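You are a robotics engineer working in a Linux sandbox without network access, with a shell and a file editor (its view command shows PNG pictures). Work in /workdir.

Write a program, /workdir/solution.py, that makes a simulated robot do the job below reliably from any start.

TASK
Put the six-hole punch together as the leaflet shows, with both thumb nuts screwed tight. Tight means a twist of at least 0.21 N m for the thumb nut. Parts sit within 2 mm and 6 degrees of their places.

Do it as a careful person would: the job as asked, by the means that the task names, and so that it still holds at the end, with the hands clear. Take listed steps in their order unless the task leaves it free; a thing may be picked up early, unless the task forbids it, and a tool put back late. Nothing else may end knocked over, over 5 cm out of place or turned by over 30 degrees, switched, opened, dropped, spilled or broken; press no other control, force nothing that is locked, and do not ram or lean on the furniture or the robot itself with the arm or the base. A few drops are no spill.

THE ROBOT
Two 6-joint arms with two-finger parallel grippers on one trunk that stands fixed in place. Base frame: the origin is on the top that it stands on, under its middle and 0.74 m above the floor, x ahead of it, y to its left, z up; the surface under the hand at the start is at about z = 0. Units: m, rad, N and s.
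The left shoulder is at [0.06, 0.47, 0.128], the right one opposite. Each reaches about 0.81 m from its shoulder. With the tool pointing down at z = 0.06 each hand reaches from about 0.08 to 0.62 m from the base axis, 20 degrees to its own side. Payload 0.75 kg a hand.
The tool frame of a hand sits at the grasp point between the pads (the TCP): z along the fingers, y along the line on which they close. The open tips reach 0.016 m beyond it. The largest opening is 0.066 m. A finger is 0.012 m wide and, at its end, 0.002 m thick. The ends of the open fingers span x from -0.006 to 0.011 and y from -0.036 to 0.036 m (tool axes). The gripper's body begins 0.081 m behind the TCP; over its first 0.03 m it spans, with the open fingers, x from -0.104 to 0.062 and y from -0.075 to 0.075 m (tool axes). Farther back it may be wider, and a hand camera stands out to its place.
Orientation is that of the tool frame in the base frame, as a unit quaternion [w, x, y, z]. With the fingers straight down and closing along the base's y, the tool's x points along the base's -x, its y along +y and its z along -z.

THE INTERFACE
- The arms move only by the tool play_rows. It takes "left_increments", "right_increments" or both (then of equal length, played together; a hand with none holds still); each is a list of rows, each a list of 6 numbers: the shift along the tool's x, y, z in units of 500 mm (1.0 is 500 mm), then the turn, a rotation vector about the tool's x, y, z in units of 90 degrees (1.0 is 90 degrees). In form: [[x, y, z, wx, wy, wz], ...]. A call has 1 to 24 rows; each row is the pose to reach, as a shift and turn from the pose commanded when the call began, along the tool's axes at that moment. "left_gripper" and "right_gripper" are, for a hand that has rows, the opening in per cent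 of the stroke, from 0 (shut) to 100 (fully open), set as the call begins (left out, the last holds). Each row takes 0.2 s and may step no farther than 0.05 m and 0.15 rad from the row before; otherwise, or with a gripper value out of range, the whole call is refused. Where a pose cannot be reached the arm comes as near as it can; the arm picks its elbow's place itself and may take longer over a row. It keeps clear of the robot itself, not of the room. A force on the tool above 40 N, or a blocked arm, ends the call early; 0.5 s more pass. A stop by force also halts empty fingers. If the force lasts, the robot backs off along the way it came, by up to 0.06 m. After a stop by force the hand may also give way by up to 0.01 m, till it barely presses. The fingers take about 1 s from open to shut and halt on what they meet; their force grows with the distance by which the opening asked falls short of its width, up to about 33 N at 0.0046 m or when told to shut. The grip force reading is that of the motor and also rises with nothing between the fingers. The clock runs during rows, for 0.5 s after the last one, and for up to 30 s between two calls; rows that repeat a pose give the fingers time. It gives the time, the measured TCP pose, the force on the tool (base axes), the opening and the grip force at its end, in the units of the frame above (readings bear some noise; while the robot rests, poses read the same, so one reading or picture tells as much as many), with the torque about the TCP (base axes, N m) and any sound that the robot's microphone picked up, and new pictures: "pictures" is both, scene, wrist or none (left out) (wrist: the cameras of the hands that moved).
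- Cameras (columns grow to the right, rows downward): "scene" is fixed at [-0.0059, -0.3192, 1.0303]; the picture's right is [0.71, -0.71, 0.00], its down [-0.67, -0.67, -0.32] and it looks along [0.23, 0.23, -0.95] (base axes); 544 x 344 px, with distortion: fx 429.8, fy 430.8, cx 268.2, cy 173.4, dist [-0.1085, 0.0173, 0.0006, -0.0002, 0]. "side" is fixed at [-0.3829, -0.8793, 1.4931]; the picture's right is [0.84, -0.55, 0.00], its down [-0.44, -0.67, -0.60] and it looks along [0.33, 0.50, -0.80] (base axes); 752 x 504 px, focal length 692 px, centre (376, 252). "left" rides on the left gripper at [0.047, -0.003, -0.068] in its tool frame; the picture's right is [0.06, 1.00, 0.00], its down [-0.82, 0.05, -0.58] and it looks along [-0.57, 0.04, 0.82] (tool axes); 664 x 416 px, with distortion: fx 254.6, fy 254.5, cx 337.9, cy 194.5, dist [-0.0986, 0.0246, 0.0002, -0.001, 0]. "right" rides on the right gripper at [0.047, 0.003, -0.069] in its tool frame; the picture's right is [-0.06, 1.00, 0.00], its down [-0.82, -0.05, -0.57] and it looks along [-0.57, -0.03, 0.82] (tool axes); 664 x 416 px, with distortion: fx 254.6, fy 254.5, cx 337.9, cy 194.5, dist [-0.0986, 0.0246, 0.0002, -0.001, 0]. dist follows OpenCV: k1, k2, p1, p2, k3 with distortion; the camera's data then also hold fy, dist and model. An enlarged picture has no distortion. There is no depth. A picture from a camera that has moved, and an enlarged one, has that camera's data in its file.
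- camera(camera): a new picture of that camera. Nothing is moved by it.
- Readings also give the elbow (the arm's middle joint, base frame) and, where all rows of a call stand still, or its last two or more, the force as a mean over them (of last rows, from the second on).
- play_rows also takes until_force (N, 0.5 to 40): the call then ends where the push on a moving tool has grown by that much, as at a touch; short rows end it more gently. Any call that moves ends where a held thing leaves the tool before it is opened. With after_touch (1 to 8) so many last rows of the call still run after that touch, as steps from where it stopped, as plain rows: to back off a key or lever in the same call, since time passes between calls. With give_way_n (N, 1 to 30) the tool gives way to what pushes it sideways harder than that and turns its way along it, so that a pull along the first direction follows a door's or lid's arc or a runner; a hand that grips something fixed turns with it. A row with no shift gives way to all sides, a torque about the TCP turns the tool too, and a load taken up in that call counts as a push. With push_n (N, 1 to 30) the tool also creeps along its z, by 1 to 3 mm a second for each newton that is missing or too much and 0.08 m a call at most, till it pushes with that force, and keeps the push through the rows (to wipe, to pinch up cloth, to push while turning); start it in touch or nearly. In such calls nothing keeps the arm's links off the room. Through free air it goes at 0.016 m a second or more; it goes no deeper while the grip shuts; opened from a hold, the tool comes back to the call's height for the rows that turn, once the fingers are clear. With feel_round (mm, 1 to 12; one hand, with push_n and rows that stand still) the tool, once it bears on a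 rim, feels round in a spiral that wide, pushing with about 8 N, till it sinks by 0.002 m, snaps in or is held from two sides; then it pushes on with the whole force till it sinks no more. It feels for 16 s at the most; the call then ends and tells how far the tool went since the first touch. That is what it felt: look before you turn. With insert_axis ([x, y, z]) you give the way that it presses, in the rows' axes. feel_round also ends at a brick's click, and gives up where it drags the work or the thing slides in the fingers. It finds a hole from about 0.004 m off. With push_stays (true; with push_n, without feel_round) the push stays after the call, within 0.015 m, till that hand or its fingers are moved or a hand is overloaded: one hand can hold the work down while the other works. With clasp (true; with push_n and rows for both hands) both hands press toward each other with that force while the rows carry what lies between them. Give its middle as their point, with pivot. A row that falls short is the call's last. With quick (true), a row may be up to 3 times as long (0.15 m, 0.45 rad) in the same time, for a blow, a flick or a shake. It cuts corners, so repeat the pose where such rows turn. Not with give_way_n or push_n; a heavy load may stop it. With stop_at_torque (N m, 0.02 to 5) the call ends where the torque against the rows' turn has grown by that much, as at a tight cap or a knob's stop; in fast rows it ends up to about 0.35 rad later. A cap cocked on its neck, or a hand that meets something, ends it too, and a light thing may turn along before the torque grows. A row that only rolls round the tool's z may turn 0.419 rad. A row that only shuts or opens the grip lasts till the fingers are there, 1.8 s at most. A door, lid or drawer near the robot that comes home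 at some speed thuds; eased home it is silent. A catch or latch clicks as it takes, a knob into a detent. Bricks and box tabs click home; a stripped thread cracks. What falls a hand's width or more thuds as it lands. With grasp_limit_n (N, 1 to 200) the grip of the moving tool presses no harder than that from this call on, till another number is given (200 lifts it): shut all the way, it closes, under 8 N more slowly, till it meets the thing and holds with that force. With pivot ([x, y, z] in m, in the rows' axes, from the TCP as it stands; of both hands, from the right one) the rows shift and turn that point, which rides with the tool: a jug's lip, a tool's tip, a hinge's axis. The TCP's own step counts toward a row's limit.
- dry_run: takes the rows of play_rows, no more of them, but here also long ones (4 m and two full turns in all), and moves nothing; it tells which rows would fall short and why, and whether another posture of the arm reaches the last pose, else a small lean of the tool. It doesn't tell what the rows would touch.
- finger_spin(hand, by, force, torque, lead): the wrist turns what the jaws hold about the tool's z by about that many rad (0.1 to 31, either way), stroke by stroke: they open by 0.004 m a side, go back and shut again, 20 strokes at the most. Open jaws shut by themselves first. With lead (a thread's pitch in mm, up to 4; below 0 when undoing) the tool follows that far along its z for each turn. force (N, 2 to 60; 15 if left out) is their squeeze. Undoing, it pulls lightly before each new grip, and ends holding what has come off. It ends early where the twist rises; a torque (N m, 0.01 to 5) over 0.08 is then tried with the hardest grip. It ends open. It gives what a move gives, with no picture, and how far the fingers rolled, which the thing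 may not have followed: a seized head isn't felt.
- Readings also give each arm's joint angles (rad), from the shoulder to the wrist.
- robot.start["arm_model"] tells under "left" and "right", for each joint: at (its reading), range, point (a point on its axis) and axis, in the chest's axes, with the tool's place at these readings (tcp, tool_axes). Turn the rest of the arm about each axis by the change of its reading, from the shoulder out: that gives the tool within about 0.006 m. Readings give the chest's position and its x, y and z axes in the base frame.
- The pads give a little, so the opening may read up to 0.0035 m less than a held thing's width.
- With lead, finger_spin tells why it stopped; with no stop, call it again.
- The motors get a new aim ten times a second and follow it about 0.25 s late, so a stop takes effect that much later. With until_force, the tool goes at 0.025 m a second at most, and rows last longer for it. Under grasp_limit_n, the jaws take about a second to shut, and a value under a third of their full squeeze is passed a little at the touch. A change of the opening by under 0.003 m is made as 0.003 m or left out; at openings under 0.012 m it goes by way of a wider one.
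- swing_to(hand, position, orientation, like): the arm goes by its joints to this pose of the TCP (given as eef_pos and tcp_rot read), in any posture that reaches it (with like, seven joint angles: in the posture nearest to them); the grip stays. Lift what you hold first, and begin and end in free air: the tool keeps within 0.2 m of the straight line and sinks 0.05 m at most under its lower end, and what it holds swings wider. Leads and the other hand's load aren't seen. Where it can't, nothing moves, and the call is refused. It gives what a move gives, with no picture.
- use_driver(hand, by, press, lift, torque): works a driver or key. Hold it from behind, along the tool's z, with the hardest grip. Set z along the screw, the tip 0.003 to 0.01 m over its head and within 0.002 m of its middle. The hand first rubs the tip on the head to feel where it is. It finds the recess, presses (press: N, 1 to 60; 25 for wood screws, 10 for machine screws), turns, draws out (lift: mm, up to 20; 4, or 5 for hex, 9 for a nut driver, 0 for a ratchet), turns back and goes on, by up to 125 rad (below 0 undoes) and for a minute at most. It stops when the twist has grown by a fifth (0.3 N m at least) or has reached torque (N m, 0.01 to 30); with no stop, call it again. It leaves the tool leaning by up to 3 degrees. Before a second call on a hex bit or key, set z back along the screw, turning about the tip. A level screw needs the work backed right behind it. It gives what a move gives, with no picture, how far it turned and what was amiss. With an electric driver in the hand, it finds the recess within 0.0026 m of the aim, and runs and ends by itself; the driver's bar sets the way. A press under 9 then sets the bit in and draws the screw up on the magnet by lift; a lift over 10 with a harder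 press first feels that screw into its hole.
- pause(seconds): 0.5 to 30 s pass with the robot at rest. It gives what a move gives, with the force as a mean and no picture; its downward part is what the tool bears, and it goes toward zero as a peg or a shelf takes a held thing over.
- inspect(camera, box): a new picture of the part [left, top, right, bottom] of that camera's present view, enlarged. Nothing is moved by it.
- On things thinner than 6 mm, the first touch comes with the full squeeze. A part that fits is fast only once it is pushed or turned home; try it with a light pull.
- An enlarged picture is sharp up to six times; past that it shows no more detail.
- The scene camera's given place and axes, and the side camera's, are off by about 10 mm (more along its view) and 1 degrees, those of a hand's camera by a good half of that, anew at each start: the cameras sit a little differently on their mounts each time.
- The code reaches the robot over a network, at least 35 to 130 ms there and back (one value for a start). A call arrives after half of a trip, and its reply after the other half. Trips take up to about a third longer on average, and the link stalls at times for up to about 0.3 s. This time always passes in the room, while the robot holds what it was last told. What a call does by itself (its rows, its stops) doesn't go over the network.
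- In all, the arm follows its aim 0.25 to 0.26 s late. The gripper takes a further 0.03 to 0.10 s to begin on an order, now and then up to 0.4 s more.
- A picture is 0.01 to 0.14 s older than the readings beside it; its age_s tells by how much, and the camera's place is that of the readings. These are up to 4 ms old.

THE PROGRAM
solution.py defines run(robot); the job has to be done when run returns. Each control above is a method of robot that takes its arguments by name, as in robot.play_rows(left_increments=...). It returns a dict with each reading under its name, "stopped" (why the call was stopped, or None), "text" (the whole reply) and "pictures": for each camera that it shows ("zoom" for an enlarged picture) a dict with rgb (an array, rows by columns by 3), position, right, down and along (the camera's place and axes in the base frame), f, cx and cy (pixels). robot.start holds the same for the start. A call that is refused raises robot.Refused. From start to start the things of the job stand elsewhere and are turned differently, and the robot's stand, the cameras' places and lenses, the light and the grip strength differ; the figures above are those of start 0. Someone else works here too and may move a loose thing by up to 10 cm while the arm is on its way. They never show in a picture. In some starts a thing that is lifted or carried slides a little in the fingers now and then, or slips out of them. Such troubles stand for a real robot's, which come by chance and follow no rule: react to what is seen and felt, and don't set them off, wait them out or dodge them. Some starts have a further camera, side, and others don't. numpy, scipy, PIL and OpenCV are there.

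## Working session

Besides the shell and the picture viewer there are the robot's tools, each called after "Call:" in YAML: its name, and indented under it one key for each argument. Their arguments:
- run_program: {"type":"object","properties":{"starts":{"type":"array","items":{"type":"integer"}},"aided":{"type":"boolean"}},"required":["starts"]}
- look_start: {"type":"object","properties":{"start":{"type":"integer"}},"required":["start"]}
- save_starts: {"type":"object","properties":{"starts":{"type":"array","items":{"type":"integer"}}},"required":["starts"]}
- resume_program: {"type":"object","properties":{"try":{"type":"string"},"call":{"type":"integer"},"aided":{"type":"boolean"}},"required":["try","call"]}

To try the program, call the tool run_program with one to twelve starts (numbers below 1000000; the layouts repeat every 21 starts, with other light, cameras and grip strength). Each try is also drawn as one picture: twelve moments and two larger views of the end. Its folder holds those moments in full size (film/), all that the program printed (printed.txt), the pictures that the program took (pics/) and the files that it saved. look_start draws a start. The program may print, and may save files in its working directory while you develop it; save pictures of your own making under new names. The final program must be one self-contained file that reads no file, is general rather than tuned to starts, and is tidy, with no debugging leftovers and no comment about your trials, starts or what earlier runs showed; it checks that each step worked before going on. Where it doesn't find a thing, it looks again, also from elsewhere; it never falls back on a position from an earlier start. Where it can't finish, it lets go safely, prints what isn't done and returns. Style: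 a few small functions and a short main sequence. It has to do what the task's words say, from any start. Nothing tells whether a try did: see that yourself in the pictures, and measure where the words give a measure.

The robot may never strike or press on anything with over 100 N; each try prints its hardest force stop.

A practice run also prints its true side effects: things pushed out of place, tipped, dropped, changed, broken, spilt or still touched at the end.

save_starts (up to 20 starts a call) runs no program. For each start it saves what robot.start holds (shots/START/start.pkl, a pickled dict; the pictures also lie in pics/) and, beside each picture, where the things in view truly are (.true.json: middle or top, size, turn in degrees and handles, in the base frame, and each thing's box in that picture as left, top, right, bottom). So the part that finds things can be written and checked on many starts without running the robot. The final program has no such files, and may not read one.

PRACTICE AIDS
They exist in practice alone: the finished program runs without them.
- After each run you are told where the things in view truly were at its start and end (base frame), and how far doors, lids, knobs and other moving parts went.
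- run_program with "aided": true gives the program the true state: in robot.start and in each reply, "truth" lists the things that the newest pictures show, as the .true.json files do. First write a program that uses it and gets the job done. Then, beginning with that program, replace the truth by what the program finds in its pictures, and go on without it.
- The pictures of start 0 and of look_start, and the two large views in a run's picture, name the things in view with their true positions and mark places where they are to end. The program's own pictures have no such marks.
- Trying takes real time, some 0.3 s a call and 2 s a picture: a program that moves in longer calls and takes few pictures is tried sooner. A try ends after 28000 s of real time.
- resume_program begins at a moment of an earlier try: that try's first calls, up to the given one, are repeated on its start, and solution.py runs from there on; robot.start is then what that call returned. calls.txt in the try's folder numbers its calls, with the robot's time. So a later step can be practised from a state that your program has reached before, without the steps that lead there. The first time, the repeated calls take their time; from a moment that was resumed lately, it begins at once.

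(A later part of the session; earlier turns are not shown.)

```bash
cd /workdir && cat src/e_scene.py src/f_calib.py src/g_plan.py src/h_bench.py
```

```text
# ---------------------------------------------------------------- finding things on the table

TABLE = np.array([[-110, -540], [610, 560]])


def table_grid(step, region=TABLE):
    return np.stack(np.meshgrid(*(np.arange(a, b, step) for a, b in region.T), [0.], indexing="ij"), -1)[:, :, 0]


def wood_colour(pictures):
    pixels = np.vstack([p.logarithmic()[::8, ::8][p.mask(p.fingers())[::8, ::8] > 0] for p in pictures])
    chroma = pixels @ np.array([COOL, [-.5, 1, -.5]]).T
    return np.median(chroma[chroma[:, 0] < np.percentile(chroma[:, 0], 70)], axis=0)


def colours(picture, free):
    """Coolness, greenness and lightness of each pixel, against the wood of the table."""
    image = cv2.GaussianBlur(picture.logarithmic(), (0, 0), 1) @ np.float32([COOL, [-.5, 1, -.5], LIGHT]).T
    return image - np.float32([*picture.arm.wood, np.median(image[::4, ::4, 2][free[::4, ::4] > 0])])


def top_view(pictures, likeness, grid):
    """The mean likeness of the grid's points in the pictures that show them, and how well they are shown."""
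    total, shown = np.zeros((2, *grid.shape[:2]), np.float32)
    for picture in pictures:
        points, free = apply(inv(picture.camera()), grid).astype(np.float32), picture.mask(picture.fingers())
        uv = picture.pixels(points)
        weight = sample(free, uv) * (points[..., 2] > 20) * picture.focal[0] / norm(points, axis=-1)
        total += weight * sample(likeness(*np.moveaxis(colours(picture, free), -1, 0)), uv)
        shown += weight
    return total / (shown + 1e-6), ramp(shown, 0, .5)


def candidates(pictures, kind, grid, count):
    """Poses on the grid at which a spot of the kind's colour and shape stands out most from its surroundings."""
    (length, width, height), step = kind.spot, grid[1, 0, 0] - grid[0, 0, 0]
    image, shown = top_view(pictures, kind.likeness, grid + Z * height)
    reach = step * int((max(length, width) / 2 + 25) / step)
    offsets = table_grid(step, np.array([[-reach, -reach], [reach + 1, reach + 1]]))
    found = []
    for yaw in [0] if kind.round else np.arange(-np.pi / 2, np.pi / 2, 10 / length):
        outside = (norm(offsets, axis=-1) - width / 2 if kind.round else
                   np.max(abs(apply(turn(Z, -yaw), offsets))[..., :2] - [length / 2, width / 2], -1))
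        means = []
        for zone in ((outside < 0) & (outside > -20), (outside > 2) & (outside < min(12, width / 2))):
            total, seen = (cv2.filter2D(m, -1, np.float32(zone / zone.sum()), borderType=cv2.BORDER_CONSTANT)
                           for m in (image * shown, shown))
            means.append(total / (seen + .15))
        score = means[0] - means[1]
        peaks = (score == cv2.dilate(score, np.ones((9, 9)))) & (score > max(.08, score.max() / 8))
        found += [(value, yaw, place) for value, place in zip(score[peaks], grid[peaks])]
    chosen = []
    for _, yaw, place in sorted(found, key=lambda f: -f[0]):
        if len(chosen) < count and all(norm(T[:3, 3] - place) > max(12, width * .8) for T in chosen):
            chosen.append(shift(*place) @ turn(Z, yaw))
    return chosen


def best_views(pictures, kind, T, count=3):
    def worth(picture):
        edges = Edges(picture, kind.edges, T, picture.mask(picture.fingers()))
        return len(edges.uv) ** 2 / (len(edges.uv) + edges.hidden) * picture.focal[0] / norm(picture.camera()[:3, 3] - T[:3, 3])
    scored = sorted(((worth(picture), picture) for picture in pictures), key=lambda s: -s[0])
    return [picture for value, picture in scored[:count] if value > 0]


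def fit_kind(pictures, kind, guess, covariance, **options):
    if kind is SPRING:
        pictures = [picture.coils_filled() for picture in pictures]
    return fit(pictures, kind.edges, guess, covariance, **options)


def lying_poses(kind, T):
    """Poses of a round part that lies on its side at T."""
    height, radius = kind.solids[0].corners()[:, 2].max(), kind.grip[0] / 2
    slope, middle = (.15, 30) if kind is PIN else (0, height / 2)
    return [T @ turn(Z, yaw) @ shift(z=radius) @ turn(Y, np.pi / 2 - slope) @ shift(z=-middle)
            for yaw in np.arange(0, 2 * np.pi if kind is PIN else np.pi, np.pi / 6)]


def identify(pictures, kind, T):
    """The best fit of a thing of this kind that rests near T, in whichever way."""
    if kind in (PEG_BOARD, PIN_BLOCK, LEAFLET):
        quarters = (1, 3) if kind is LEAFLET else range(4)
        T = max((T @ turn(Z, k * np.pi / 2) for k in quarters), key=lambda option: option[0, 0])
        return fit_kind(best_views(pictures, kind, T), kind, T, spread(6, 6, 1, .002, .002, .05))
    if not kind.round:
        T, covariance = (T, spread(5, 4, 1, .005, .005, .02)) if kind is FOOT else (T @ shift(z=8), spread(5, 4, 5, .01, .04, .02))
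        return fit_kind(best_views(pictures, kind, T, 4), kind, T, covariance)
    views = best_views(pictures, kind, T)
    fits = [fit_kind(views, kind, T, spread(2, 2, 1.5, .01, .01, .001), tries=2)]
    if kind is SPRING and fits[0].quality < .75:
        fits += [fit_kind(views, kind, L, spread(1.5, 3, 3, .2, .05, .001), tries=1) for L in lying_poses(kind, T)]
    return max(fits, key=lambda f: f.quality)


# ---------------------------------------------------------------- self-calibration

class Calibration:
    """Finds the arms' errors, and the poses of things at rest, from sightings in many pictures."""

    def __init__(self, arms, poses):
        self.arms, self.poses, self.sightings = arms, poses, []
        self.adjust()

    def predict(self, picture, thing):
        """A thing's pose before the camera (thing None: the fingers), and its derivative by the unknowns."""
        arm = picture.arm

        def seen():
            return inv(arm.mount()) if thing is None else inv(picture.camera()) @ self.poses[thing]

        now, errors, derivative = seen(), arm.errors, np.zeros((6, 36 + 6 * len(self.poses)))
        for k, step in enumerate(np.eye(18) * 1e-4):
            arm.errors = errors + step
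            derivative[:, 18 * self.arms.index(arm) + k] = untwist(inv(now) @ seen()) / 1e-4
        arm.errors = errors
        if thing is not None:
            derivative[:, 36 + 6 * thing:42 + 6 * thing] = np.eye(6)
        return now, derivative

    def sight(self, picture, model, thing=None):
        """Looks for a thing in a picture, as far round as the unknowns allow; tells whether it was seen."""
        now, derivative = self.predict(picture, thing)
        covariance = 2 * derivative @ self.covariance @ derivative.T + spread(1.5, 1.5, 1.5, .008, .008, .008)
        found = fit([picture], model, picture.camera() @ now, covariance, *([] if thing is not None else [lambda p: []]))
        if found.quality > .6:
            weight = found.information @ inv(3 * np.eye(6) + spread(.2, .2, .2, 7e-4, 7e-4, 7e-4) @ found.information)
            self.sightings.append((picture, thing, inv(picture.camera()) @ found.pose, weight))
        return found.quality > .6

    def adjust(self):
        """Robust least squares. The first thing lies flat on the table and so fixes the heights."""
        sigmas = np.r_[ERROR_SIGMAS, ERROR_SIGMAS, 15, 15, .2, 1e-3, 1e-3, .05, np.tile([5, 5, 5, .03, .03, .03], len(self.poses) - 1)]
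        for _ in range(3):
            wanted = np.zeros(len(sigmas))
            wanted[:36] = -np.concatenate([arm.errors for arm in self.arms])
            wanted[38:41] = -self.poses[0][2, 3], *np.cross(Z, self.poses[0][2, :3])[:2]
            matrix, pull = np.diag(sigmas ** -2), wanted / sigmas ** 2
            for picture, thing, seen, weight in self.sightings:
                now, derivative = self.predict(picture, thing)
                gap = untwist(inv(now) @ seen)
                weighted = derivative.T @ weight / np.sqrt(1 + gap @ weight @ gap / 10)
                matrix, pull = matrix + weighted @ derivative, pull + weighted @ gap
            self.covariance = inv(matrix)
            step = self.covariance @ pull
            for arm, change in zip(self.arms, step[:36].reshape(2, 18)):
                arm.errors = arm.errors + change
            self.poses = [T @ twist(change) for T, change in zip(self.poses, step[36:].reshape(-1, 6))]


# ---------------------------------------------------------------- planning

def clearance(T, balls, solids):
    """The least distance between balls that ride with a tool at T and the solids."""
    points = apply(T, balls[:, :3])
    low, high = points.min(0) - 60, points.max(0) + 60
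    near = (s for s in solids if np.all(s.bounds[0] < high) and np.all(s.bounds[1] > low))
    return min([np.min(points[:, 2] - balls[:, 3]) + 5, *(np.min(s.distance(points) - balls[:, 3]) for s in near)])


def grasp(kind, pitch):
    """The tool's pose in the frame of a part that it holds."""
    return downward(Z * kind.grip[1], 0, pitch) @ shift(*-PINCH)


def symmetries(kind, upright=True):
    return [turn(Z, yaw) for yaw in np.linspace(0, 2 * np.pi, 24 if kind.round and upright else 2, endpoint=False)]


def merit(arm, T, rise, balls, solids):
    """How well the arm can come down on a tool pose from so far above it."""
    low, high = arm.joints(T), arm.joints(shift(z=rise) @ T)
    if not (allowed(low) and allowed(high)) or T[2, 2] > -.4:
        return -np.inf
    gap = clearance(T, balls, solids)
    strain = 4 * max(0, .8 - high[2]) + 3 * max(0, .5 - low[4]) + 2 * max(0, abs(low[5]) - 2.3) + .15 * abs(low[5]) + .5 * abs(low[3])
    return min(gap, 5) + 3 * min(gap, 0) - strain - norm(T[:2, 3] - arm.shoulder[:2, 3]) / 150


def raised(arm, q, rise):
    """The same posture with the wrist swung up round the shoulder, which is always in reach."""
    T, wrist = arm.tool(q), chain(q)[3][:3, 3]
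    inward = np.sqrt(max(wrist @ wrist - (wrist[2] + rise) ** 2, 0)) - norm(wrist[:2])
    return arm.joints(shift(*unit(wrist[:2]) * inward * (q[2] < 1), rise) @ T)


def routes(arm, goal):
    """Ways to a joint goal as lists of waypoints, the low and short ones first."""
    for height, detour in product((0, 90, 125, 170, 230), (None, 300, 400)):
        ends = [raised(arm, q, max(0, height - arm.tool(q)[2, 3])) for q in (arm.q, goal)]
        if detour:
            middle = arm.tool((ends[0] + ends[1]) / 2)
            middle[:3, 3] = detour - 50, arm.sign * (550 - detour), max(height, middle[2, 3])
            ends.insert(1, arm.joints(middle))
        if all(allowed(q) for q in ends[:-1] if q is not ends[0]) and np.isfinite(ends).all():
            yield ends + [goal]


def route(arm, goal, balls, solids):
    """The first way that keeps well clear, or else the clearest."""
    ends = [arm.tool(q) for q in (arm.q, goal)]
    tight = [clearance(T, balls, solids) for T in ends]
    best, most = None, -np.inf
    for waypoints in routes(arm, goal):
        spare = np.inf
        for T in (arm.tool(q) for a, b in zip([arm.q, *waypoints], waypoints) for q in between(a, b, 15)):
            needed = min(22, *(gap - 2 + .3 * norm((T - end)[:2] @ [[90, 0], [0, 0], [0, 0], [0, 1]]) for gap, end in zip(tight, ends)))
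            spare = min(spare, clearance(T, balls, solids) - needed)
            if spare < most:
                break
        if spare > most:
            best, most = waypoints, spare
        if most > 0:
            break
    if most < -18:
        raise Setback(f"the {arm.side} arm has no clear way")
    return best


# ---------------------------------------------------------------- the bench and what is on it

# Tool poses of the left arm, mirrored for the right one: x, y, z, yaw, pitch and roll, the last three in degrees.
PARKED = (300, 380, 250, 30, 0, 0)
SURVEY_VIEWS = [(290, 360, 270, 90, 25, 0), (220, 170, 270, 90, 25, 0), (210, 130, 250, 90, 0, 0), (110, 200, 270, 0, 25, 0),
                (370, 200, 250, 0, -15, 0), (330, 190, 250, 0, 0, 0), (280, 130, 270, 0, 25, 0)]
CALIBRATION_VIEWS = [(230, 40, 160, 0, 10, 0), (300, 80, 160, -50, 20, 0), (250, 20, 150, -90, 0, 10), (200, 60, 140, -30, -15, -15),
                     (300, 70, 140, 20, 5, 15), (270, 110, 150, 60, 0, -10), (250, 60, 140, 100, -10, 0), (270, 80, 160, 150, 5, -15)]
HALVES, FINGERTIPS = ((0, 0, 350, 219), (314, 0, 664, 219)), (182, 70, 494, 265)
COUNTS = {DIE: 1, GUIDE: 1, PRESS: 1, COLLAR: 2, NUT: 2, SPRING: 6, PIN: 6}


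def view_pose(arm, view):
    x, y, z, yaw, pitch, roll = view
    return downward((x, y * arm.sign, z), *np.radians([-yaw * arm.sign, pitch, -roll * arm.sign]))


class Bench:
    """The arms, and the things as they were last seen."""

    def __init__(self, robot):
        self.arms = [Arm(robot, "left"), Arm(robot, "right")]
        self.things = []

    def all(self, kind, fitted=None):
        return [t for t in self.things if t.kind is kind and fitted in (None, t.fitted)]

    def solids(self, *without):
        return ROBOT_BODY + [solid for thing in self.things if thing not in without for solid in thing.solids()]

    def surface(self, step):
        """A grid over the table that rises over the boards."""
        grid = table_grid(step)
        for solid in (s for t in self.all(PEG_BOARD) + self.all(PIN_BLOCK) for s in t.solids()[:2]):
            grid[solid.distance(grid * [1, 1, 0] + 3 * Z) < 0, 2] = 2 * solid.half[2]
        return grid

    def travel(self, arm, T, held=None, opening=None):
        """Takes the tool to a pose by a clear way, with the other arm parked."""
        other = self.arms[arm is self.arms[0]]
        if not other.parked:
            other.parked = True
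            self.park(other)
        self.move(arm, T, held, opening)
        arm.parked = False

    def park(self, arm):
        self.move(arm, view_pose(arm, PARKED))
        arm.parked = True

    def move(self, arm, T, held=None, opening=None):
        goal, balls = arm.joints(T), gripper_balls(max(arm.opening, opening or 0))
        if not np.isfinite(goal).all():
            raise Setback("a pose is out of reach")
        if held:
            points = apply(inv(arm.tool(arm.q)), held.corners())
            balls = np.vstack([balls, np.c_[points, np.zeros(len(points))]])
        other = self.arms[arm is self.arms[0]]
        hand = cylinder(120, 20, 400).moved(shift(*other.tool(other.q)[:3, 3]))
        waypoints = route(arm, goal, balls, self.solids(held) + [hand])
        grip = held and inv(arm.tool(arm.q)) @ held.pose
        arm.follow([q for last, q in zip([arm.q, *waypoints], waypoints) if q is goal or abs(q - last).max() > .01], opening=opening)
        if held:
            held.pose = arm.tool(arm.q) @ grip

    def survey(self, arm):
        pictures = []
        for view in SURVEY_VIEWS:
            self.travel(arm, view_pose(arm, view), opening=66)
            pictures += [arm.zoom(half) for half in HALVES]
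        return pictures

    def start(self):
        """Looks the bench over, calibrates both arms on the foot and the bars, and finds the parts."""
        for arm in self.arms:
            arm.swing(arm.joints(view_pose(arm, PARKED)))
            arm.parked = True
        wide, close, fingers = [], [], []
        for arm in self.arms:
            for view, opening in zip(SURVEY_VIEWS, (24, 45, 62)):
                self.travel(arm, view_pose(arm, view), opening=opening)
                fingers.append(arm.zoom(FINGERTIPS))
            wide += self.survey(arm)
            arm.wood = wood_colour([picture for picture in wide if picture.arm is arm])
            for view in CALIBRATION_VIEWS:
                self.travel(arm, view_pose(arm, view))
                close.append(arm.look())
        self.calibrate(fingers, close, wide)
        self.find_parts(wide)

    def calibrate(self, fingers, close, wide):
        calibration = Calibration(self.arms, candidates(close, FOOT, table_grid(4), 1))
        for picture in fingers:
            calibration.sight(picture, lambda eye: finger_edges(picture.opening))
            calibration.adjust()
        for picture in close:
            calibration.sight(picture, FOOT.edges, 0)
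            calibration.adjust()
        self.things = [Thing(FOOT, calibration.poses[0], True)]
        for kind in (PIN_BLOCK, PEG_BOARD, LEAFLET, GUIDE, DIE, PRESS):
            self.find(wide + close, kind, 1)
        marks = [thing for thing in self.things if thing.kind in (FOOT, DIE, GUIDE, PRESS, PIN_BLOCK)]
        calibration.poses = [thing.pose for thing in marks]
        calibration.adjust()
        calibration.sightings = [s for s in calibration.sightings if s[1] is None]
        for (k, thing), picture in product(enumerate(marks), close + wide):
            edges = Edges(picture, thing.kind.edges, thing.pose, picture.mask(picture.fingers()))
            if len(edges.uv) > .7 * edges.hidden:
                calibration.sight(picture, thing.kind.edges, k)
        calibration.adjust()
        for thing, T in zip(marks, calibration.poses):
            thing.pose = T

    def find(self, pictures, kind, count):
        """Adds the likeliest things of a kind that the pictures show where nothing else is known to be."""
        known = self.solids()

        def vacant(T):
            return all(solid.distance(T[:3, 3] + Z * max(kind.spot[2], 4)) > 0 for solid in known)

        guesses = candidates(pictures, kind, self.surface(1.5) if kind.round else table_grid(4), count + (12 if kind.round else 4))
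        fits = []
        for T in guesses:
            if sum(f.quality > .7 for f in fits) < count and vacant(T):
                fits.append(identify(pictures, kind, T))
        fits = sorted((f for f in fits if f.quality > .35 and vacant(f.pose)), key=lambda f: -f.quality)
        self.things += [Thing(kind, f.pose) for f in fits[:count]]

    def find_parts(self, pictures):
        for kind, count in COUNTS.items():
            if len(self.all(kind)) < count:
                self.find(pictures, kind, count - len(self.all(kind)))

    def measure(self, pictures, thing, covariance):
        """Fits a thing where it is expected, leaving out what higher things hide."""
        level = thing.solids()[0].bounds[1][2] - 3
        corners = [s.corners() for other in self.things if other is not thing and other.kind is not LEAFLET
                   for s in other.solids() if s.bounds[1][2] > level and s.bounds[0][2] < pictures[0].camera()[2, 3]]
        return fit_kind(pictures, thing.kind, thing.pose, covariance,
                        hidden_by=lambda p: p.fingers() + [apply(inv(p.camera()), c) for c in corners])
```

```bash
cd /workdir && cat src/i_job.py dev/wrap.py build.py
```

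```text
# ---------------------------------------------------------------- the job

@dataclass
class Step:
    """Where parts of one kind go; the heights are those of their undersides, in the base part's frame."""
    kind: Kind
    base: Kind
    places: tuple
    clear: float   # above this the part is free to move sideways
    entry: float   # here it must be on its mark
    seat: float


STEPS = [Step(DIE, FOOT, (0,), 58, 58, 16), Step(COLLAR, FOOT, STUDS, 58, 58, 22), Step(GUIDE, FOOT, (0,), 58, 58, 30),
         Step(NUT, FOOT, STUDS, 58, 58, 44), Step(SPRING, GUIDE, PUNCHES, 14, 14, 11), Step(PIN, GUIDE, PUNCHES, 31, 11, 1),
         Step(PRESS, GUIDE, (0,), 59, 59, 41)]
HOVER = 32


@dataclass
class Plan:
    arm: Arm
    part: Thing
    pick: np.ndarray   # the part's pose, turned so that the grasp suits it
    grasp: np.ndarray
    seat: np.ndarray   # the part's final pose in the base part's frame
    opening: float


def empty_places(bench, step):
    base = bench.all(step.base)[0].pose
    taken = [apply(inv(base), part.pose[:3, 3])[0] for part in bench.all(step.kind, fitted=True)]
    return [x for x in step.places if all(abs(x - other) > 9 for other in taken)]


def make_plan(bench, step, part):
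    """The arm, grasp and place that leave the most room both where the part is and where it goes."""
    kind, base, solids = step.kind, bench.all(step.base)[0].pose, bench.solids(part)
    pitches = np.radians(range(-30, 31, 10) if part.upright else [-60, -55, -50, -45, -40, 40, 45, 50, 55, 60])
    openings = [(kind.grip[0] + spare, gripper_balls(kind.grip[0] + spare), bonus) for spare, bonus in ((12, 0), (7, -1))]
    released = gripper_balls(kind.grip[0] + 4)
    plans = []
    for arm, pitch in product(bench.arms, pitches):
        G = grasp(kind, pitch)
        picks = [(merit(arm, part.pose @ S @ G, HOVER, balls, solids) + bonus, part.pose @ S, opening)
                 for S in symmetries(kind, part.upright) for opening, balls, bonus in openings]
        value, pick, opening = max(picks, key=lambda option: option[0])
        if value > -np.inf:
            x = min(empty_places(bench, step), key=lambda x: norm(apply(base, X * x) - arm.shoulder[:3, 3]) * (1 if kind in (COLLAR, NUT) else -1))
            for seat in (shift(x, 0, step.seat) @ S for S in symmetries(kind)):
                total = value + merit(arm, base @ seat @ G, step.clear - step.seat + 15, released, solids) - 3 * abs(pitch)
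                plans.append((total, Plan(arm, part, pick, G, seat, opening)))
    total, plan = max(plans, key=lambda option: option[0], default=(-np.inf, None))
    if total < -25:
        raise Setback(f"no hand can take the {kind.name} where it is")
    return plan


def fetch(bench, plan):
    """Looks at the part from close by, grips it and lifts it."""
    arm, part, kind = plan.arm, plan.part, plan.part.kind
    part.pose = plan.pick
    bench.travel(arm, shift(z=HOVER) @ part.pose @ plan.grasp, opening=plan.opening)
    picture = arm.look(part.corners() if kind.round else None)
    if not kind.round:
        doubt = spread(3, 3, 1.5, .002, .01, .01)
    else:
        doubt = spread(3, 3, .3 if kind is PIN else 1, .002, .002, .001) if part.upright else spread(1, 3, 3, .15, .02, .001)
    found = bench.measure([picture], part, doubt)
    if found.quality < .4:
        raise Setback(f"the {kind.name} is not where it was")
    part.pose = found.pose
    T = part.pose @ plan.grasp
    arm.glide(shift(z=14) @ T, 12)
    arm.settle(T, (.8, .8, 3, .01, .01, .01), hovering=True)
    arm.glide(T)
    arm.settle(T, (.8, .8, .8, .015, .015, .015))
    arm.grip(0)
    if abs(arm.opening - kind.grip[0] + 1) > 3.5:
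        raise Setback(f"the fingers missed the {kind.name}")
    held = inv(arm.tool(arm.q)) @ part.pose
    held[1, 3] = 0
    arm.glide(shift(z=HOVER) @ T)
    part.pose = arm.tool(arm.q) @ held


def in_hand(bench, arm, part, picture):
    """The pose of the held part in the tool's frame."""
    found = bench.measure([picture], part, spread(1.5, .3, 1.5, .005, .03, .001 if part.kind.round else .015))
    if found.quality < .3:
        raise Setback(f"the {part.kind.name} has slipped")
    part.pose = found.pose
    return inv(arm.tool(arm.q)) @ part.pose


def locate_base(bench, base, picture):
    found = bench.measure([picture], base, spread(2, 2, 1, .003, .003, .01))
    if found.quality < .4:
        raise Setback(f"the {base.kind.name} is not where it was")
    change = found.pose @ inv(base.pose)
    for thing in bench.things:
        if thing.fitted:
            thing.pose = change @ thing.pose


def insert(bench, step, plan):
    """Brings the held part over its place and lowers it."""
    arm, part, base = plan.arm, plan.part, bench.all(step.base)[0]
    held = inv(arm.tool(arm.q)) @ part.pose

    def tool_at(height):
        return base.pose @ shift(z=height - step.seat) @ plan.seat @ inv(held)

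    def height():
        return (inv(base.pose) @ arm.tool(arm.q) @ held)[2, 3]

    bench.travel(arm, tool_at(step.clear + 14), held=part)
    whole = arm.look()
    held = in_hand(bench, arm, part, arm.look(part.corners()) if part.kind.round else whole)
    locate_base(bench, base, whole)
    tolerances = (.3, .3, 3, .015, .015, .03) if part.kind.round else (.4, .4, 3, .006, .006, .002)
    arm.glide(tool_at(step.entry + 5))
    arm.settle(tool_at(step.entry - 1), tolerances, held[:3, 3], hovering=True)
    goal = arm.q.copy()
    goal[1] = arm.joints(tool_at(step.entry - 6))[1]
    arm.follow([goal], step=3)
    note("height", height())  # DEV
    if step.kind is NUT:
        return screw(bench, arm, part)
    arm.glide(tool_at(step.seat - 2), 5)
    note("height", height())  # DEV
    arm.look()  # DEV
    arm.grip(part.kind.grip[0] + 5)
    part.pose, part.fitted = base.pose @ plan.seat, True
    arm.glide(shift(z=30) @ arm.tool(arm.q))
    note("check", bench.measure([arm.look(part.corners() if part.kind.round else None)], part, spread(1, 1, 2, .02, .02, .005)).quality)  # DEV


def assemble(bench, step):
    while empty_places(bench, step):
        part = min(bench.all(step.kind, fitted=False), key=lambda p: p.upright)
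        plan = make_plan(bench, step, part)
        fetch(bench, plan)
        insert(bench, step, plan)


def run(robot):
    bench = Bench(robot)
    bench.start()
    for step in STEPS:
        assemble(bench, step)


# ================================================================ DEV WRAPPER
import pickle, time, traceback, os, sys
np.set_printoptions(precision=2, suppress=True, linewidth=200)
CALLS, PICS, FITS = [0], [], []
def note(*a):
    with open('log.txt', 'a') as f: print('%4d' % CALLS[0], *[round(float(x), 2) if isinstance(x, float) else x for x in a], file=f)
def xyy(T): return np.r_[T[:3, 3], np.degrees(np.arctan2(T[1, 0], T[0, 0])), T[2, :2] * 1000].round(1)
def tw6(T): return (untwist(T) * [1, 1, 1, 1e3, 1e3, 1e3]).round(2)
class Spy:
    def __init__(s, robot): s.__dict__['r'] = robot; s.__dict__['last'] = None
    def __getattr__(s, k):
        v = getattr(s.r, k)
        if k in ('start', 'Refused'): return v
        def call(**a):
            CALLS[0] += 1; r = v(**a); s.__dict__['last'] = r
            extra = [l for l in r['text'].split('\n') if l.strip() and not l.startswith(('left', 'right', 'chest', 'time'))]
            if k not in ('camera', 'inspect', 'dry_run') and (extra or r.get('stopped')): note('  !', k, r.get('stopped'), str(extra)[:420])
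            return r
        return call
_pinit = Picture.__init__
def _pi(s, data, arm):
    _pinit(s, data, arm); s.call = CALLS[0]
Picture.__init__ = _pi
def draw(pic, model, T, hidden_by=None, im=None):
    im = pic.rgb[:, :, ::-1].copy() if im is None else im
    free = pic.mask((hidden_by or Picture.fingers)(pic)); e = Edges(pic, model, T, free)
    for c in cv2.findContours(free, cv2.RETR_LIST, cv2.CHAIN_APPROX_SIMPLE)[0]: cv2.polylines(im, [c], True, (255, 255, 0))
    if len(e.uv):
        o, f = e.offsets(pic.linear(), round(2 * np.median(e.tolerance))); o = o / e.tolerance
        for a, oo, ff in zip(e.uv, o, f): cv2.circle(im, tuple(np.rint(a * 8).astype(int)), 10, (0, 255, 0) if ff and abs(oo) < 1 else (0, 0, 255), -1, cv2.LINE_AA, 3)
    return im
KINDS = {k.name: k for k in list(globals().values()) if isinstance(k, Kind)}
def state(b): return dict(arms=[{k: v for k, v in a.__dict__.items() if k not in ('robot', 'lens')} for a in b.arms], things=[(t.kind.name, {k: v for k, v in t.__dict__.items() if k != 'kind'}) for t in b.things], call=CALLS[0])
def restore(b, s):
    for a, d in zip(b.arms, s['arms']): a.__dict__.update(d)
    b.things = []
    for n, d in s['things']: t = Thing(KINDS[n], None); t.__dict__.update(d); b.things.append(t)
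def picdata(p): return {k: v for k, v in p.__dict__.items() if k not in ('arm', 'rgb')} | dict(side=p.arm.side, png=cv2.imencode('.png', p.rgb)[1])
def wrap(owner, name):
    def deco(f):
        old = owner[name] if isinstance(owner, dict) else getattr(owner, name)
        def new(*a, **k): return f(old, *a, **k)
        owner.__setitem__(name, new) if isinstance(owner, dict) else setattr(owner, name, new)
    return deco
G = globals(); LASTFIT = []
@wrap(G, 'fit')
def _(old, pictures, model, guess, cov, hidden_by=Picture.fingers, **k):
    LASTFIT[:] = model, hidden_by
    return old(pictures, model, guess, cov, hidden_by, **k)
@wrap(Bench, 'measure')
def _(old, b, pictures, thing, cov, *a, **k):
    f = old(b, pictures, thing, cov, *a, **k); n = '%04d_%s' % (pictures[0].call, thing.kind.name.split()[0])
    note('  fit', thing.kind.name, 'q', f.quality, tw6(inv(thing.pose) @ f.pose)); os.makedirs('fits', exist_ok=True)
    cv2.imwrite('fits/%s.jpg' % n, draw(pictures[0], LASTFIT[0], f.pose, LASTFIT[1]), [1, 93])
    pickle.dump(dict(state=state(b), pics=[picdata(p) for p in pictures], thing=b.things.index(thing), cov=cov, pose=f.pose, quality=f.quality), open('fits/%s.pkl' % n, 'wb'))
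    return f
@wrap(Bench, 'calibrate')
def _(old, b, *P):
    pickle.dump(dict(state=state(b), pics=[[picdata(p) for p in l] for l in P]), open('survey.pkl', 'wb')); t = time.time(); old(b, *P)
    for a in b.arms: note('cal', a.side, a.errors * np.where(ERROR_SIGMAS < 1, 1000, 1), round(time.time() - t))
@wrap(Bench, 'find_parts')
def _(old, b, *a, **k):
    old(b, *a, **k)
    for kn in KINDS: note(' ', kn, *[str(xyy(t.pose)[:3 if t.kind.round else 4].round().astype(int)) + 'L' * (not t.upright) + 'F' * t.fitted for t in b.things if t.kind.name == kn])
@wrap(Arm, 'settle')
def _(old, a, T, tol, point=PINCH, hovering=False):
    c = CALLS[0]; r = old(a, T, tol, point, hovering); q = a.q.copy()
    if hovering: q[1] = a.joints(T)[1]
    N = a.tool(q); note('  settle', CALLS[0] - c, apply(N, point) - apply(T, point), tw6(N @ inv(T))[3:].round()); return r
@wrap(Arm, 'grip')
def _(old, a, o, **k):
    r = old(a, o, **k); note('  grip', o, a.opening, a.robot.last[a.side + '_gripper_force']); return r
@wrap(G, 'make_plan')
def _(old, b, step, *a):
    pickle.dump(state(b), open('state_%d.pkl' % CALLS[0], 'wb'))
    if STOP and STOP(b, step): raise SystemExit
    t = time.time(); p = old(b, step, *a)
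    note('PLAN', step.kind.name, p.arm.side, 'pick', xyy(p.pick)[:4], 'pitch', round(np.degrees(np.arcsin(-p.grasp[0, 2]))), 'seat', xyy(p.seat)[[0, 3]], 'open', p.opening, '%.0fs' % (time.time() - t)); return p
@wrap(Bench, 'start')
def _(old, b):
    if not RESUME: return old(b)
    s = pickle.load(open(RESUME, 'rb')); restore(b, s); CALLS[0] = s['call']
@wrap(G, 'run')
def _(old, robot):
    try: old(Spy(robot))
    except SystemExit: pass
    except Exception: note(traceback.format_exc()); print(traceback.format_exc()[-300:])
    note('END')
import sys,glob,re
src=''.join(open(f).read() for f in sorted(glob.glob('/workdir/src/*.py')))
if sys.argv[1:]==['final']:
    src=''.join(l for l in src.splitlines(True) if not l.rstrip().endswith('# DEV'))
else:
    o=dict(RESUME='None',STOP='None');o.update(a.split('=',1) for a in sys.argv[1:])
    src+=open('/workdir/dev/wrap.py').read()+''.join(f'{k} = {v}\n' for k,v in o.items())
compile(src,'solution.py','exec');open('/workdir/solution.py','w').write(src)
```

```bash
cd /workdir && python3 build.py 'STOP=lambda b,s: s.kind is NUT' && tail -3 solution.py
```

```text
    note('END')
RESUME = None
STOP = lambda b,s: s.kind is NUT
```

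Call:
run_program:
  starts: [0,3,9,16]

```text
start 0: the program ran to its end; ended at 380 s after 212 calls; force stops 0; side effects: none; picture: runs/009_start0/film.png
truly, at the start (base frame, m): punch foot middle [0.154, 0.032, 0.029], turned 83.0 degrees; die plate middle [0.276, 0.075, 0.015], turned -102.0 degrees; guide bar middle [0.333, 0.063, 0.042], turned -102.0 degrees; press bar middle [0.387, 0.051, 0.03], turned -102.0 degrees; punch spring middle [0.086, 0.26, 0.01], turned -92.0 degrees; punch spring middle [-0.03, 0.256, 0.01], turned 51.0 degrees; punch spring middle [0.184, 0.429, 0.01], turned 31.0 degrees; punch spring middle [0.488, 0.078, 0.01], turned 144.0 degrees; punch spring middle [0.065, 0.163, 0.01], turned 142.0 degrees; punch spring middle [0.05, 0.246, 0.01], turned 178.0 degrees; spacer collar middle [0.33, 0.328, 0.004], turned 42.0 degrees; punch pin middle [0.418, -0.096, 0.02], turned 174.0 degrees; punch pin middle [0.064, -0.074, 0.02], turned 96.0 degrees; punch pin middle [0.078, -0.265, 0.02], turned -42.0 degrees; punch pin middle [0.337, -0.361, 0.02], turned -152.0 degrees; punch pin middle [0.249, -0.4, 0.02], turned 39.0 degrees
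truly, at the end (base frame, m): punch foot middle [0.154, 0.032, 0.029], turned 83.0 degrees; die plate middle [0.154, 0.033, 0.019], turned -97.0 degrees; guide bar middle [0.153, 0.034, 0.066], turned -97.0 degrees; press bar middle [0.387, 0.051, 0.03], turned -102.0 degrees; punch spring middle [0.086, 0.26, 0.01], turned -92.0 degrees; punch spring middle [-0.03, 0.256, 0.01], turned 51.0 degrees; punch spring middle [0.488, 0.078, 0.01], turned 144.0 degrees; punch spring middle [0.065, 0.163, 0.01], turned 142.0 degrees; punch spring middle [0.05, 0.246, 0.01], turned 178.0 degrees; spacer collar middle [0.168, 0.158, 0.026], turned -15.0 degrees; punch pin middle [0.418, -0.096, 0.02], turned 174.0 degrees; punch pin middle [0.064, -0.074, 0.02], turned 96.0 degrees; punch pin middle [0.078, -0.265, 0.02], turned -42.0 degrees; punch pin middle [0.337, -0.361, 0.02], turned -152.0 degrees; punch pin middle [0.249, -0.4, 0.02], turned 39.0 degrees; punch pin middle [0.04, -0.263, 0.02], turned 20.0 degrees

start 3: the program ran to its end; ended at 386 s after 219 calls; force stops 0; side effects: none; picture: runs/009_start3/film.png
truly, at the start (base frame, m): punch foot middle [0.128, -0.015, 0.029], turned -95.0 degrees; die plate middle [0.228, 0.021, 0.015], turned -87.0 degrees; guide bar middle [0.286, 0.024, 0.042], turned -87.0 degrees; press bar middle [0.341, 0.026, 0.03], turned -87.0 degrees; punch spring middle [0.443, 0.073, 0.01], turned -12.0 degrees; punch spring middle [0.159, 0.303, 0.02], turned -12.0 degrees; punch spring middle [0.364, 0.208, 0.01], turned -101.0 degrees; punch spring middle [0.275, 0.254, 0.01], turned -28.0 degrees; punch spring middle [0.013, 0.117, 0.01], turned 157.0 degrees; punch spring middle [0.121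, 0.22, 0.012], turned -89.0 degrees; spacer collar middle [-0.025, 0.33, 0.004], turned 152.0 degrees; punch pin middle [-0.008, -0.205, 0.02], turned 147.0 degrees; punch pin middle [0.26, -0.442, 0.02], turned -140.0 degrees; punch pin middle [0.257, -0.387, 0.02], turned -149.0 degrees; punch pin middle [0.103, -0.207, 0.026], turned -102.0 degrees; punch pin middle [-0.037, -0.307, 0.02], turned 23.0 degrees
truly, at the end (base frame, m): punch foot middle [0.128, -0.015, 0.029], turned -95.0 degrees; die plate middle [0.128, -0.015, 0.019], turned -95.0 degrees; guide bar middle [0.128, -0.015, 0.06], turned -95.0 degrees; press bar middle [0.341, 0.026, 0.03], turned -87.0 degrees; punch spring middle [0.443, 0.073, 0.01], turned -12.0 degrees; punch spring middle [0.159, 0.303, 0.02], turned -12.0 degrees; punch spring middle [0.364, 0.208, 0.01], turned -101.0 degrees; punch spring middle [0.275, 0.254, 0.01], turned -28.0 degrees; punch spring middle [0.013, 0.117, 0.01], turned 157.0 degrees; punch spring middle [0.121, 0.22, 0.012], turned -89.0 degrees; spacer collar middle [0.138, 0.11, 0.026], turned -168.0 degrees; punch pin middle [-0.008, -0.205, 0.02], turned 147.0 degrees; punch pin middle [0.26, -0.442, 0.02], turned -140.0 degrees; punch pin middle [0.257, -0.387, 0.02], turned -149.0 degrees; punch pin middle [0.103, -0.207, 0.026], turned -102.0 degrees; punch pin middle [-0.037, -0.307, 0.02], turned 23.0 degrees

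start 9: the program ran to its end; ended at 339 s after 190 calls; force stops 1, the hardest at 48 N; side effects: punch die is still touched; punch collar0 is still touched; picture: runs/009_start9/film.png
truly, at the start (base frame, m): punch foot middle [0.199, -0.039, 0.029], turned -92.0 degrees; die plate middle [0.29, -0.043, 0.015], turned -90.0 degrees; guide bar middle [0.106, -0.027, 0.03], turned 87.0 degrees; press bar middle [0.403, -0.042, 0.03], turned -90.0 degrees; punch spring middle [0.331, 0.094, 0.01], turned 29.0 degrees; punch spring middle [0.399, 0.218, 0.01], turned 117.0 degrees; punch spring middle [0.294, 0.18, 0.01], turned -160.0 degrees; punch spring middle [0.431, 0.083, 0.01], turned 76.0 degrees; punch spring middle [0.334, -0.066, 0.01], turned -59.0 degrees; punch spring middle [0.352, 0.339, 0.01], turned -136.0 degrees; spacer collar middle [0.349, 0.234, 0.004], turned -16.0 degrees; punch pin middle [0.048, -0.204, 0.02], turned 87.0 degrees; punch pin middle [0.355, -0.241, 0.02], turned -140.0 degrees; punch pin middle [0.118, -0.32, 0.02], turned -87.0 degrees; punch pin middle [0.354, -0.293, 0.02], turned -3.0 degrees; punch pin middle [0.083, -0.327, 0.02], turned -170.0 degrees
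truly, at the end (base frame, m): punch foot middle [0.199, -0.039, 0.029], turned -92.0 degrees; die plate middle [0.199, -0.039, 0.036], turned -92.0 degrees; guide bar middle [0.106, -0.027, 0.03], turned 87.0 degrees; press bar middle [0.403, -0.042, 0.03], turned -90.0 degrees; punch spring middle [0.331, 0.094, 0.01], turned 29.0 degrees; punch spring middle [0.399, 0.218, 0.01], turned 117.0 degrees; punch spring middle [0.294, 0.18, 0.01], turned -160.0 degrees; punch spring middle [0.431, 0.083, 0.01], turned 76.0 degrees; punch spring middle [0.334, -0.066, 0.01], turned -59.0 degrees; punch spring middle [0.352, 0.339, 0.01], turned -136.0 degrees; spacer collar middle [0.204, 0.087, 0.054], turned -56.0 degrees; punch pin middle [0.355, -0.241, 0.02], turned -140.0 degrees; punch pin middle [0.118, -0.32, 0.02], turned -87.0 degrees; punch pin middle [0.354, -0.293, 0.02], turned -3.0 degrees; punch pin middle [0.344, -0.337, 0.02], turned 30.0 degrees; spacer collar middle [0.195, -0.164, 0.032], turned -176.0 degrees
tion.py", line 546, in play
    raise Setback(f"the {self.side} arm was stopped: {stopped}")
<run_path>.Setback: the left arm was stopped: stopped in row 11 (left hand): the force on the tool passed its limit at 48 N (the readings are from after the stop); the commanded pose is now the measured one

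start 16: the program ran to its end; ended at 368 s after 209 calls; force stops 0; side effects: none; picture: runs/009_start16/film.png
truly, at the start (base frame, m): punch foot middle [0.187, -0.042, 0.029], turned -92.0 degrees; die plate middle [0.282, -0.066, 0.015], turned -89.0 degrees; guide bar middle [0.33, -0.154, 0.041], turned 91.0 degrees; press bar middle [0.395, -0.065, 0.03], turned -89.0 degrees; punch spring middle [0.434, 0.154, 0.01], turned -96.0 degrees; punch spring middle [0.463, -0.007, 0.01], turned 176.0 degrees; punch spring middle [0.345, 0.179, 0.01], turned 108.0 degrees; punch spring middle [0.018, 0.193, 0.01], turned -117.0 degrees; punch spring middle [0.099, 0.214, 0.01], turned -115.0 degrees; punch spring middle [0.446, 0.058, 0.01], turned 143.0 degrees; spacer collar middle [0.332, 0.092, 0.004], turned 75.0 degrees; punch pin middle [0.034, -0.224, 0.02], turned -83.0 degrees; punch pin middle [0.177, -0.28, 0.026], turned 1.0 degrees; punch pin middle [0.007, -0.322, 0.02], turned 70.0 degrees; punch pin middle [0.318, -0.365, 0.005], turned -85.0 degrees; punch pin middle [0.27, -0.444, 0.02], turned -9.0 degrees
truly, at the end (base frame, m): punch foot middle [0.187, -0.042, 0.029], turned -92.0 degrees; die plate middle [0.187, -0.042, 0.019], turned -92.0 degrees; guide bar middle [0.187, -0.044, 0.066], turned 88.0 degrees; press bar middle [0.395, -0.065, 0.03], turned -89.0 degrees; punch spring middle [0.434, 0.154, 0.01], turned -96.0 degrees; punch spring middle [0.463, -0.007, 0.01], turned 176.0 degrees; punch spring middle [0.345, 0.179, 0.01], turned 108.0 degrees; punch spring middle [0.018, 0.193, 0.01], turned -117.0 degrees; punch spring middle [0.099, 0.214, 0.01], turned -115.0 degrees; punch spring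 middle [0.446, 0.058, 0.01], turned 143.0 degrees; spacer collar middle [0.193, 0.083, 0.026], turned 58.0 degrees; punch pin middle [0.034, -0.224, 0.02], turned -83.0 degrees; punch pin middle [0.177, -0.28, 0.026], turned 1.0 degrees; punch pin middle [0.007, -0.322, 0.02], turned 70.0 degrees; punch pin middle [0.318, -0.365, 0.005], turned -85.0 degrees; punch pin middle [0.27, -0.444, 0.02], turned -9.0 degrees
```

```bash
cd /workdir && for s in 0 9; do echo == $s; cut -c1-230 runs/009_start$s/log.txt | grep -v 'joints allow' | head -120; done
```

```text
== 0
  90 cal left [ 18.53  -7.03   3.73 -32.87  26.76  38.58  -4.57   3.55  -6.06  -5.02   1.26 -12.16   0.25  -0.93  -0.69  -0.78   1.7    0.19] 37
  90 cal right [ 29.66   2.49  -3.22 -69.02  -5.28 -21.21   0.63   2.08   4.73   1.82   4.23  -7.68  -0.41   0.93   0.36   0.41   3.14   0.3 ] 37
  90   foot [151  31   0  84]F
  90   die plate [274  75  12  78]
  90   guide bar [330  63  12  78]
  90   press bar [384  52  12  78]
  90   spacer collar [ 403 -152    1] [325 328   0]
  90   thumb nut [30 92  0] [  93 -205   -1]
  90   spring [ 46 244   0] [ 81 258  -1] [178 428   0] [ 61 161   0] [-33 254   1] [486  80   0]
  90   pin [ 338 -361   -1] [  78 -266    0] [ 251 -401    0] [  41 -265    0] [416 -95   0] [ 62 -75  -1]
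  90   peg board [ 220 -210   -1    0]
  90   pin block [216 309 -13   0]
  90   leaflet [ 479 -296    0    3]
  90 PLAN die plate left pick [ 273.5   74.8   12.  -101.8] pitch 0 seat [  0. 180.] open 42 0s
  94   fit die plate q 0.94 [ 0.01  0.25  0.16 -0.1   0.36  0.41]
 103   settle 8 [-0.17 -0.19  4.82] [9. 7. 1.]
 105   settle 1 [-0.38  0.27  0.42] [-1. -1.  1.]
 106   grip 0 29.7 33.1
 109   fit die plate q 0.92 [ 0.15  0.08  0.17 -0.71 -1.76  0.6 ]
 109   fit foot q 0.8 [ 0.16  0.07  0.83 -0.23  0.14  1.92]
 113   settle 3 [ 0.03 -0.21  3.02] [ 4.  2. -1.]
 114 height 54.78
 115 height 27.48
 117   grip 35 34.7 0.0
 119   fit die plate q 0.77 [ 0.59 -0.37 15.17 -1.09 56.74 -0.26]
 119 check 0.77
 119 PLAN spacer collar right pick [ 402.9 -151.9    1.4   90. ] pitch 0 seat [-126.    0.] open 34 0s
 122   fit spacer collar q 0.87 [-0.2  -0.21 -1.27  0.12  0.14 -0.  ]
 131   settle 8 [ 0.35 -0.19  5.49] [-9.  9. -1.]
 132   settle 0 [ 0.14 -0.09 -0.19] [ 0. -1. -0.]
 133   grip 0 20.5 33.2
 137   fit spacer collar q 0.54 [ 0.03  0.03  0.1   0.5   8.48 -0.  ]
 137   fit foot q 0.87 [-0.48 -0.06 -0.37 -0.43  1.46 -1.87]
 140   settle 2 [0.09 0.03 2.7 ] [-6.  2. -1.]
 141 height 57.39
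 142 height 27.36
 144   grip 27 27.4 0.1
 146   fit spacer collar q 0.43 [  0.34   0.23   5.11  12.36 -15.04   0.03]
 146 check 0.43
 146 PLAN spacer collar left pick [324.8 328.2  -0.1 -30. ] pitch 0 seat [ 126. -165.] open 34 0s
 149   fit spacer collar q 0.87 [ 0.5  -0.23  0.28 -0.03 -0.01  0.  ]
 158   settle 8 [-0.   -0.37  4.74] [ 9. 17. -2.]
 162   settle 3 [-0.03  0.29  0.08] [ 3. -4.  4.]
 163   grip 0 19.5 33.0
 167   fit spacer collar q 0.52 [-0.11  0.04  0.31 -0.63  0.95  0.  ]
 167   fit foot q 0.86 [ 0.42 -0.28  0.51 -0.12 -0.01  2.18]
 176   settle 8 [-0.1  -0.06  3.55] [ 9.  3. -1.]
 177 height 58.7
 178 height 21.52
 180   grip 27 26.4 0.1
 182   fit spacer collar q 0.53 [ 0.29  0.15 -0.75 -0.43  2.75  0.  ]
 182 check 0.53
 182 PLAN guide bar left pick [ 330.5   63.1   11.9 -101.8] pitch 30 seat [  0. 180.] open 37 0s
 184   fit guide bar q 0.9 [ 0.43  0.39  0.24 -0.02 -1.14  0.61]
 193   settle 8 [ 0.26 -0.74  6.15] [ 3.  5. -4.]
 194   settle 0 [-0.36  0.02  0.7 ] [ 0.  3. -3.]
 195   grip 0 30.0 32.4
 198   fit guide bar q 0.75 [ 0.1   0.25  0.14 -1.29  0.77  0.28]
 198   fit foot q 0.82 [ 0.12  0.23 -0.02 -0.   -0.16 -2.34]
 206   settle 7 [-0.38 -0.29  0.79] [-1.  4. -1.]
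 207 height 51.5
 208 height 35.88
 210   grip 35 34.7 0.0
 212   fit guide bar q 0.86 [  0.97  -0.03   5.61   3.88 -47.68  -1.55]
 212 check 0.86
 212 END
== 9
  90 cal left [15.08  0.01  4.68 10.63 45.53 18.75  3.67 13.46 -3.56 -0.08  3.86  0.71  0.23 -0.91 -1.16  4.21 -5.6   0.15] 35
  90 cal right [ 21.72  -6.27  -8.77 -13.87 -20.62 -20.72   0.31   1.88  -6.65  -4.75  -3.33  13.07  -0.29   0.98  -1.81   0.17   7.86   0.22] 35
  90   foot [198 -36   0 -91]F
  90   die plate [290 -39  12 -89]
  90   guide bar [105 -26  -1  88]
  90   press bar [402 -36  12 -89]
  90   spacer collar [ 187 -227    7] [344 239   0]
  90   thumb nut [108 244   6] [ 387 -186    1]
  90   spring [394 224  -3] [290 184   0] [334 -61   0] [328  99   0] [345 345  -1] [428  91   0]
  90   pin [ 348 -331    0] [ 357 -235    2] [  51 -204    0] [ 357 -288    0] [ 123 -317    2] [  87 -325    0]
  90   peg board [139 252  -2   8]
  90   pin block [ 233 -286    0    3]
  90   leaflet [ 475 -317    0    2]
  90 PLAN die plate right pick [289.6 -38.6  11.9  91.4] pitch 0 seat [  0. 180.] open 42 0s
  92   fit die plate q 0.94 [-0.1   0.05 -0.22  0.09  0.42 -0.11]
 101   settle 8 [-0.22 -0.01  5.67] [-11.   5.   1.]
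 102   settle 0 [-0.69 -0.53 -0.01] [-2.  3.  1.]
 103   grip 0 29.7 30.0
 106   fit die plate q 0.92 [ 0.17 -0.02  0.13  0.63 -0.29  0.13]
 106   fit foot q 0.79 [ 0.8  -0.    0.05  0.24 -0.29 -0.24]
 115   settle 8 [-0.03 -0.17  2.3 ] [-5. -2. -0.]
 116 height 54.03
 117 height 25.73
 119   grip 35 34.8 0.0
 121   fit die plate q 0.93 [  0.76   0.62  16.98 -10.88 -72.77   0.64]
 121 check 0.93
 121 PLAN spacer collar right pick [ 187.3 -227.2    6.7   30. ] pitch 0 seat [126. 165.] open 34 1s
 123   fit spacer collar q 0.87 [-0.41 -0.05 -0.86  0.    0.09 -0.  ]
 132   settle 8 [ 0.07 -0.14  4.49] [-17.  10.  -0.]
 136   settle 3 [-0.16 -0.05  0.12] [ 3. -1.  5.]
 137   grip 0 20.0 30.0
 141   fit spacer collar q 0.46 [ 0.21 -0.01  0.15  0.01  6.73 -0.  ]
 141   fit foot q 0.88 [-0.71  0.19  0.29  0.09 -0.54 -1.81]
 149   settle 7 [-0.02 -0.27  2.61] [-8.  1.  3.]
 150 height 58.74
 151 height 27.29
 153   grip 27 26.5 0.0
 155   fit spacer collar q 0.64 [ -0.38   0.03   6.06   4.03 -34.75  -0.01]
 155 check 0.64
 155 PLAN spacer collar left pick [343.5 239.   -0.4 -45. ] pitch 0 seat [-126.   15.] open 34 0s
 158   fit spacer collar q 0.85 [ 0.08  0.18  0.03 -0.03 -0.01  0.  ]
 167   settle 8 [-0.14  0.12  3.75] [ 8. 13. -1.]
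 176   settle 8 [-0.93 -0.89 -0.92] [ -6.  -2. -12.]
 177   grip 0 20.0 29.8
 181   fit spacer collar q 0.4 [-0.34  0.03 -0.   -0.12  2.22 -0.  ]
 181   fit foot q 0.86 [-0.19 -0.14  0.18  0.01  0.03  3.75]
 187   settle 5 [-0.21  0.25  2.32] [ 8. -2. -3.]
 188 height 56.64
 189   ! play_rows stopped in row 11 (left hand): the force on the tool passed its limit at 48 N (the readings are from after the stop); the commanded pose is now the measured one ['stops so far: 1, the hardest at 48 N', 'stopped 
 190   ! swing_to None ['stops so far: 1, the hardest at 48 N']
 190 Traceback (most recent call last):
  File "solution.py", line 1206, in _
    try: old(Spy(robot))
         ~~~^^^^^^^^^^^^
  File "solution.py", line 1119, in run
    assemble(bench, step)
    ~~~~~~~~^^^^^^^^^^^^^
  File "solution.py", line 1112, in assemble
    insert(bench, step, plan)
    ~~~~~~^^^^^^^^^^^^^^^^^^^
  File "solution.py", line 1098, in insert
    arm.glide(tool_at(step.seat - 2), 5)
    ~~~~~~~~~^^^^^^^^^^^^^^^^^^^^^^^^^^^
  File "solution.py", line 573, in glide
    self.follow(goals, step=step, **options)
    ~~~~~~~~~~~^^^^^^^^^^^^^^^^^^^^^^^^^^^^^
  File "solution.py", line 563, in follow
    self.play([*commands, commands[-1], commands[-1], goal - sag], **options)
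    ~~~~~~~~~^^^^^^^^^^^^^^^^^^^^^^^^^^^^^^^^^^^^^^^^^^^^^^^^^^^^^^^^^^^^^^^^
  File "solution.py", line 546, in play
    raise Setback(f"the {self.side} arm was stopped: {stopped}")
<run_path>.Setback: the left arm was stopped: stopped in row 11 (left hand): the force on the tool passed its limit at 48 N (the readings are from after the stop); the commanded pose is now the measured one

 190 END
```

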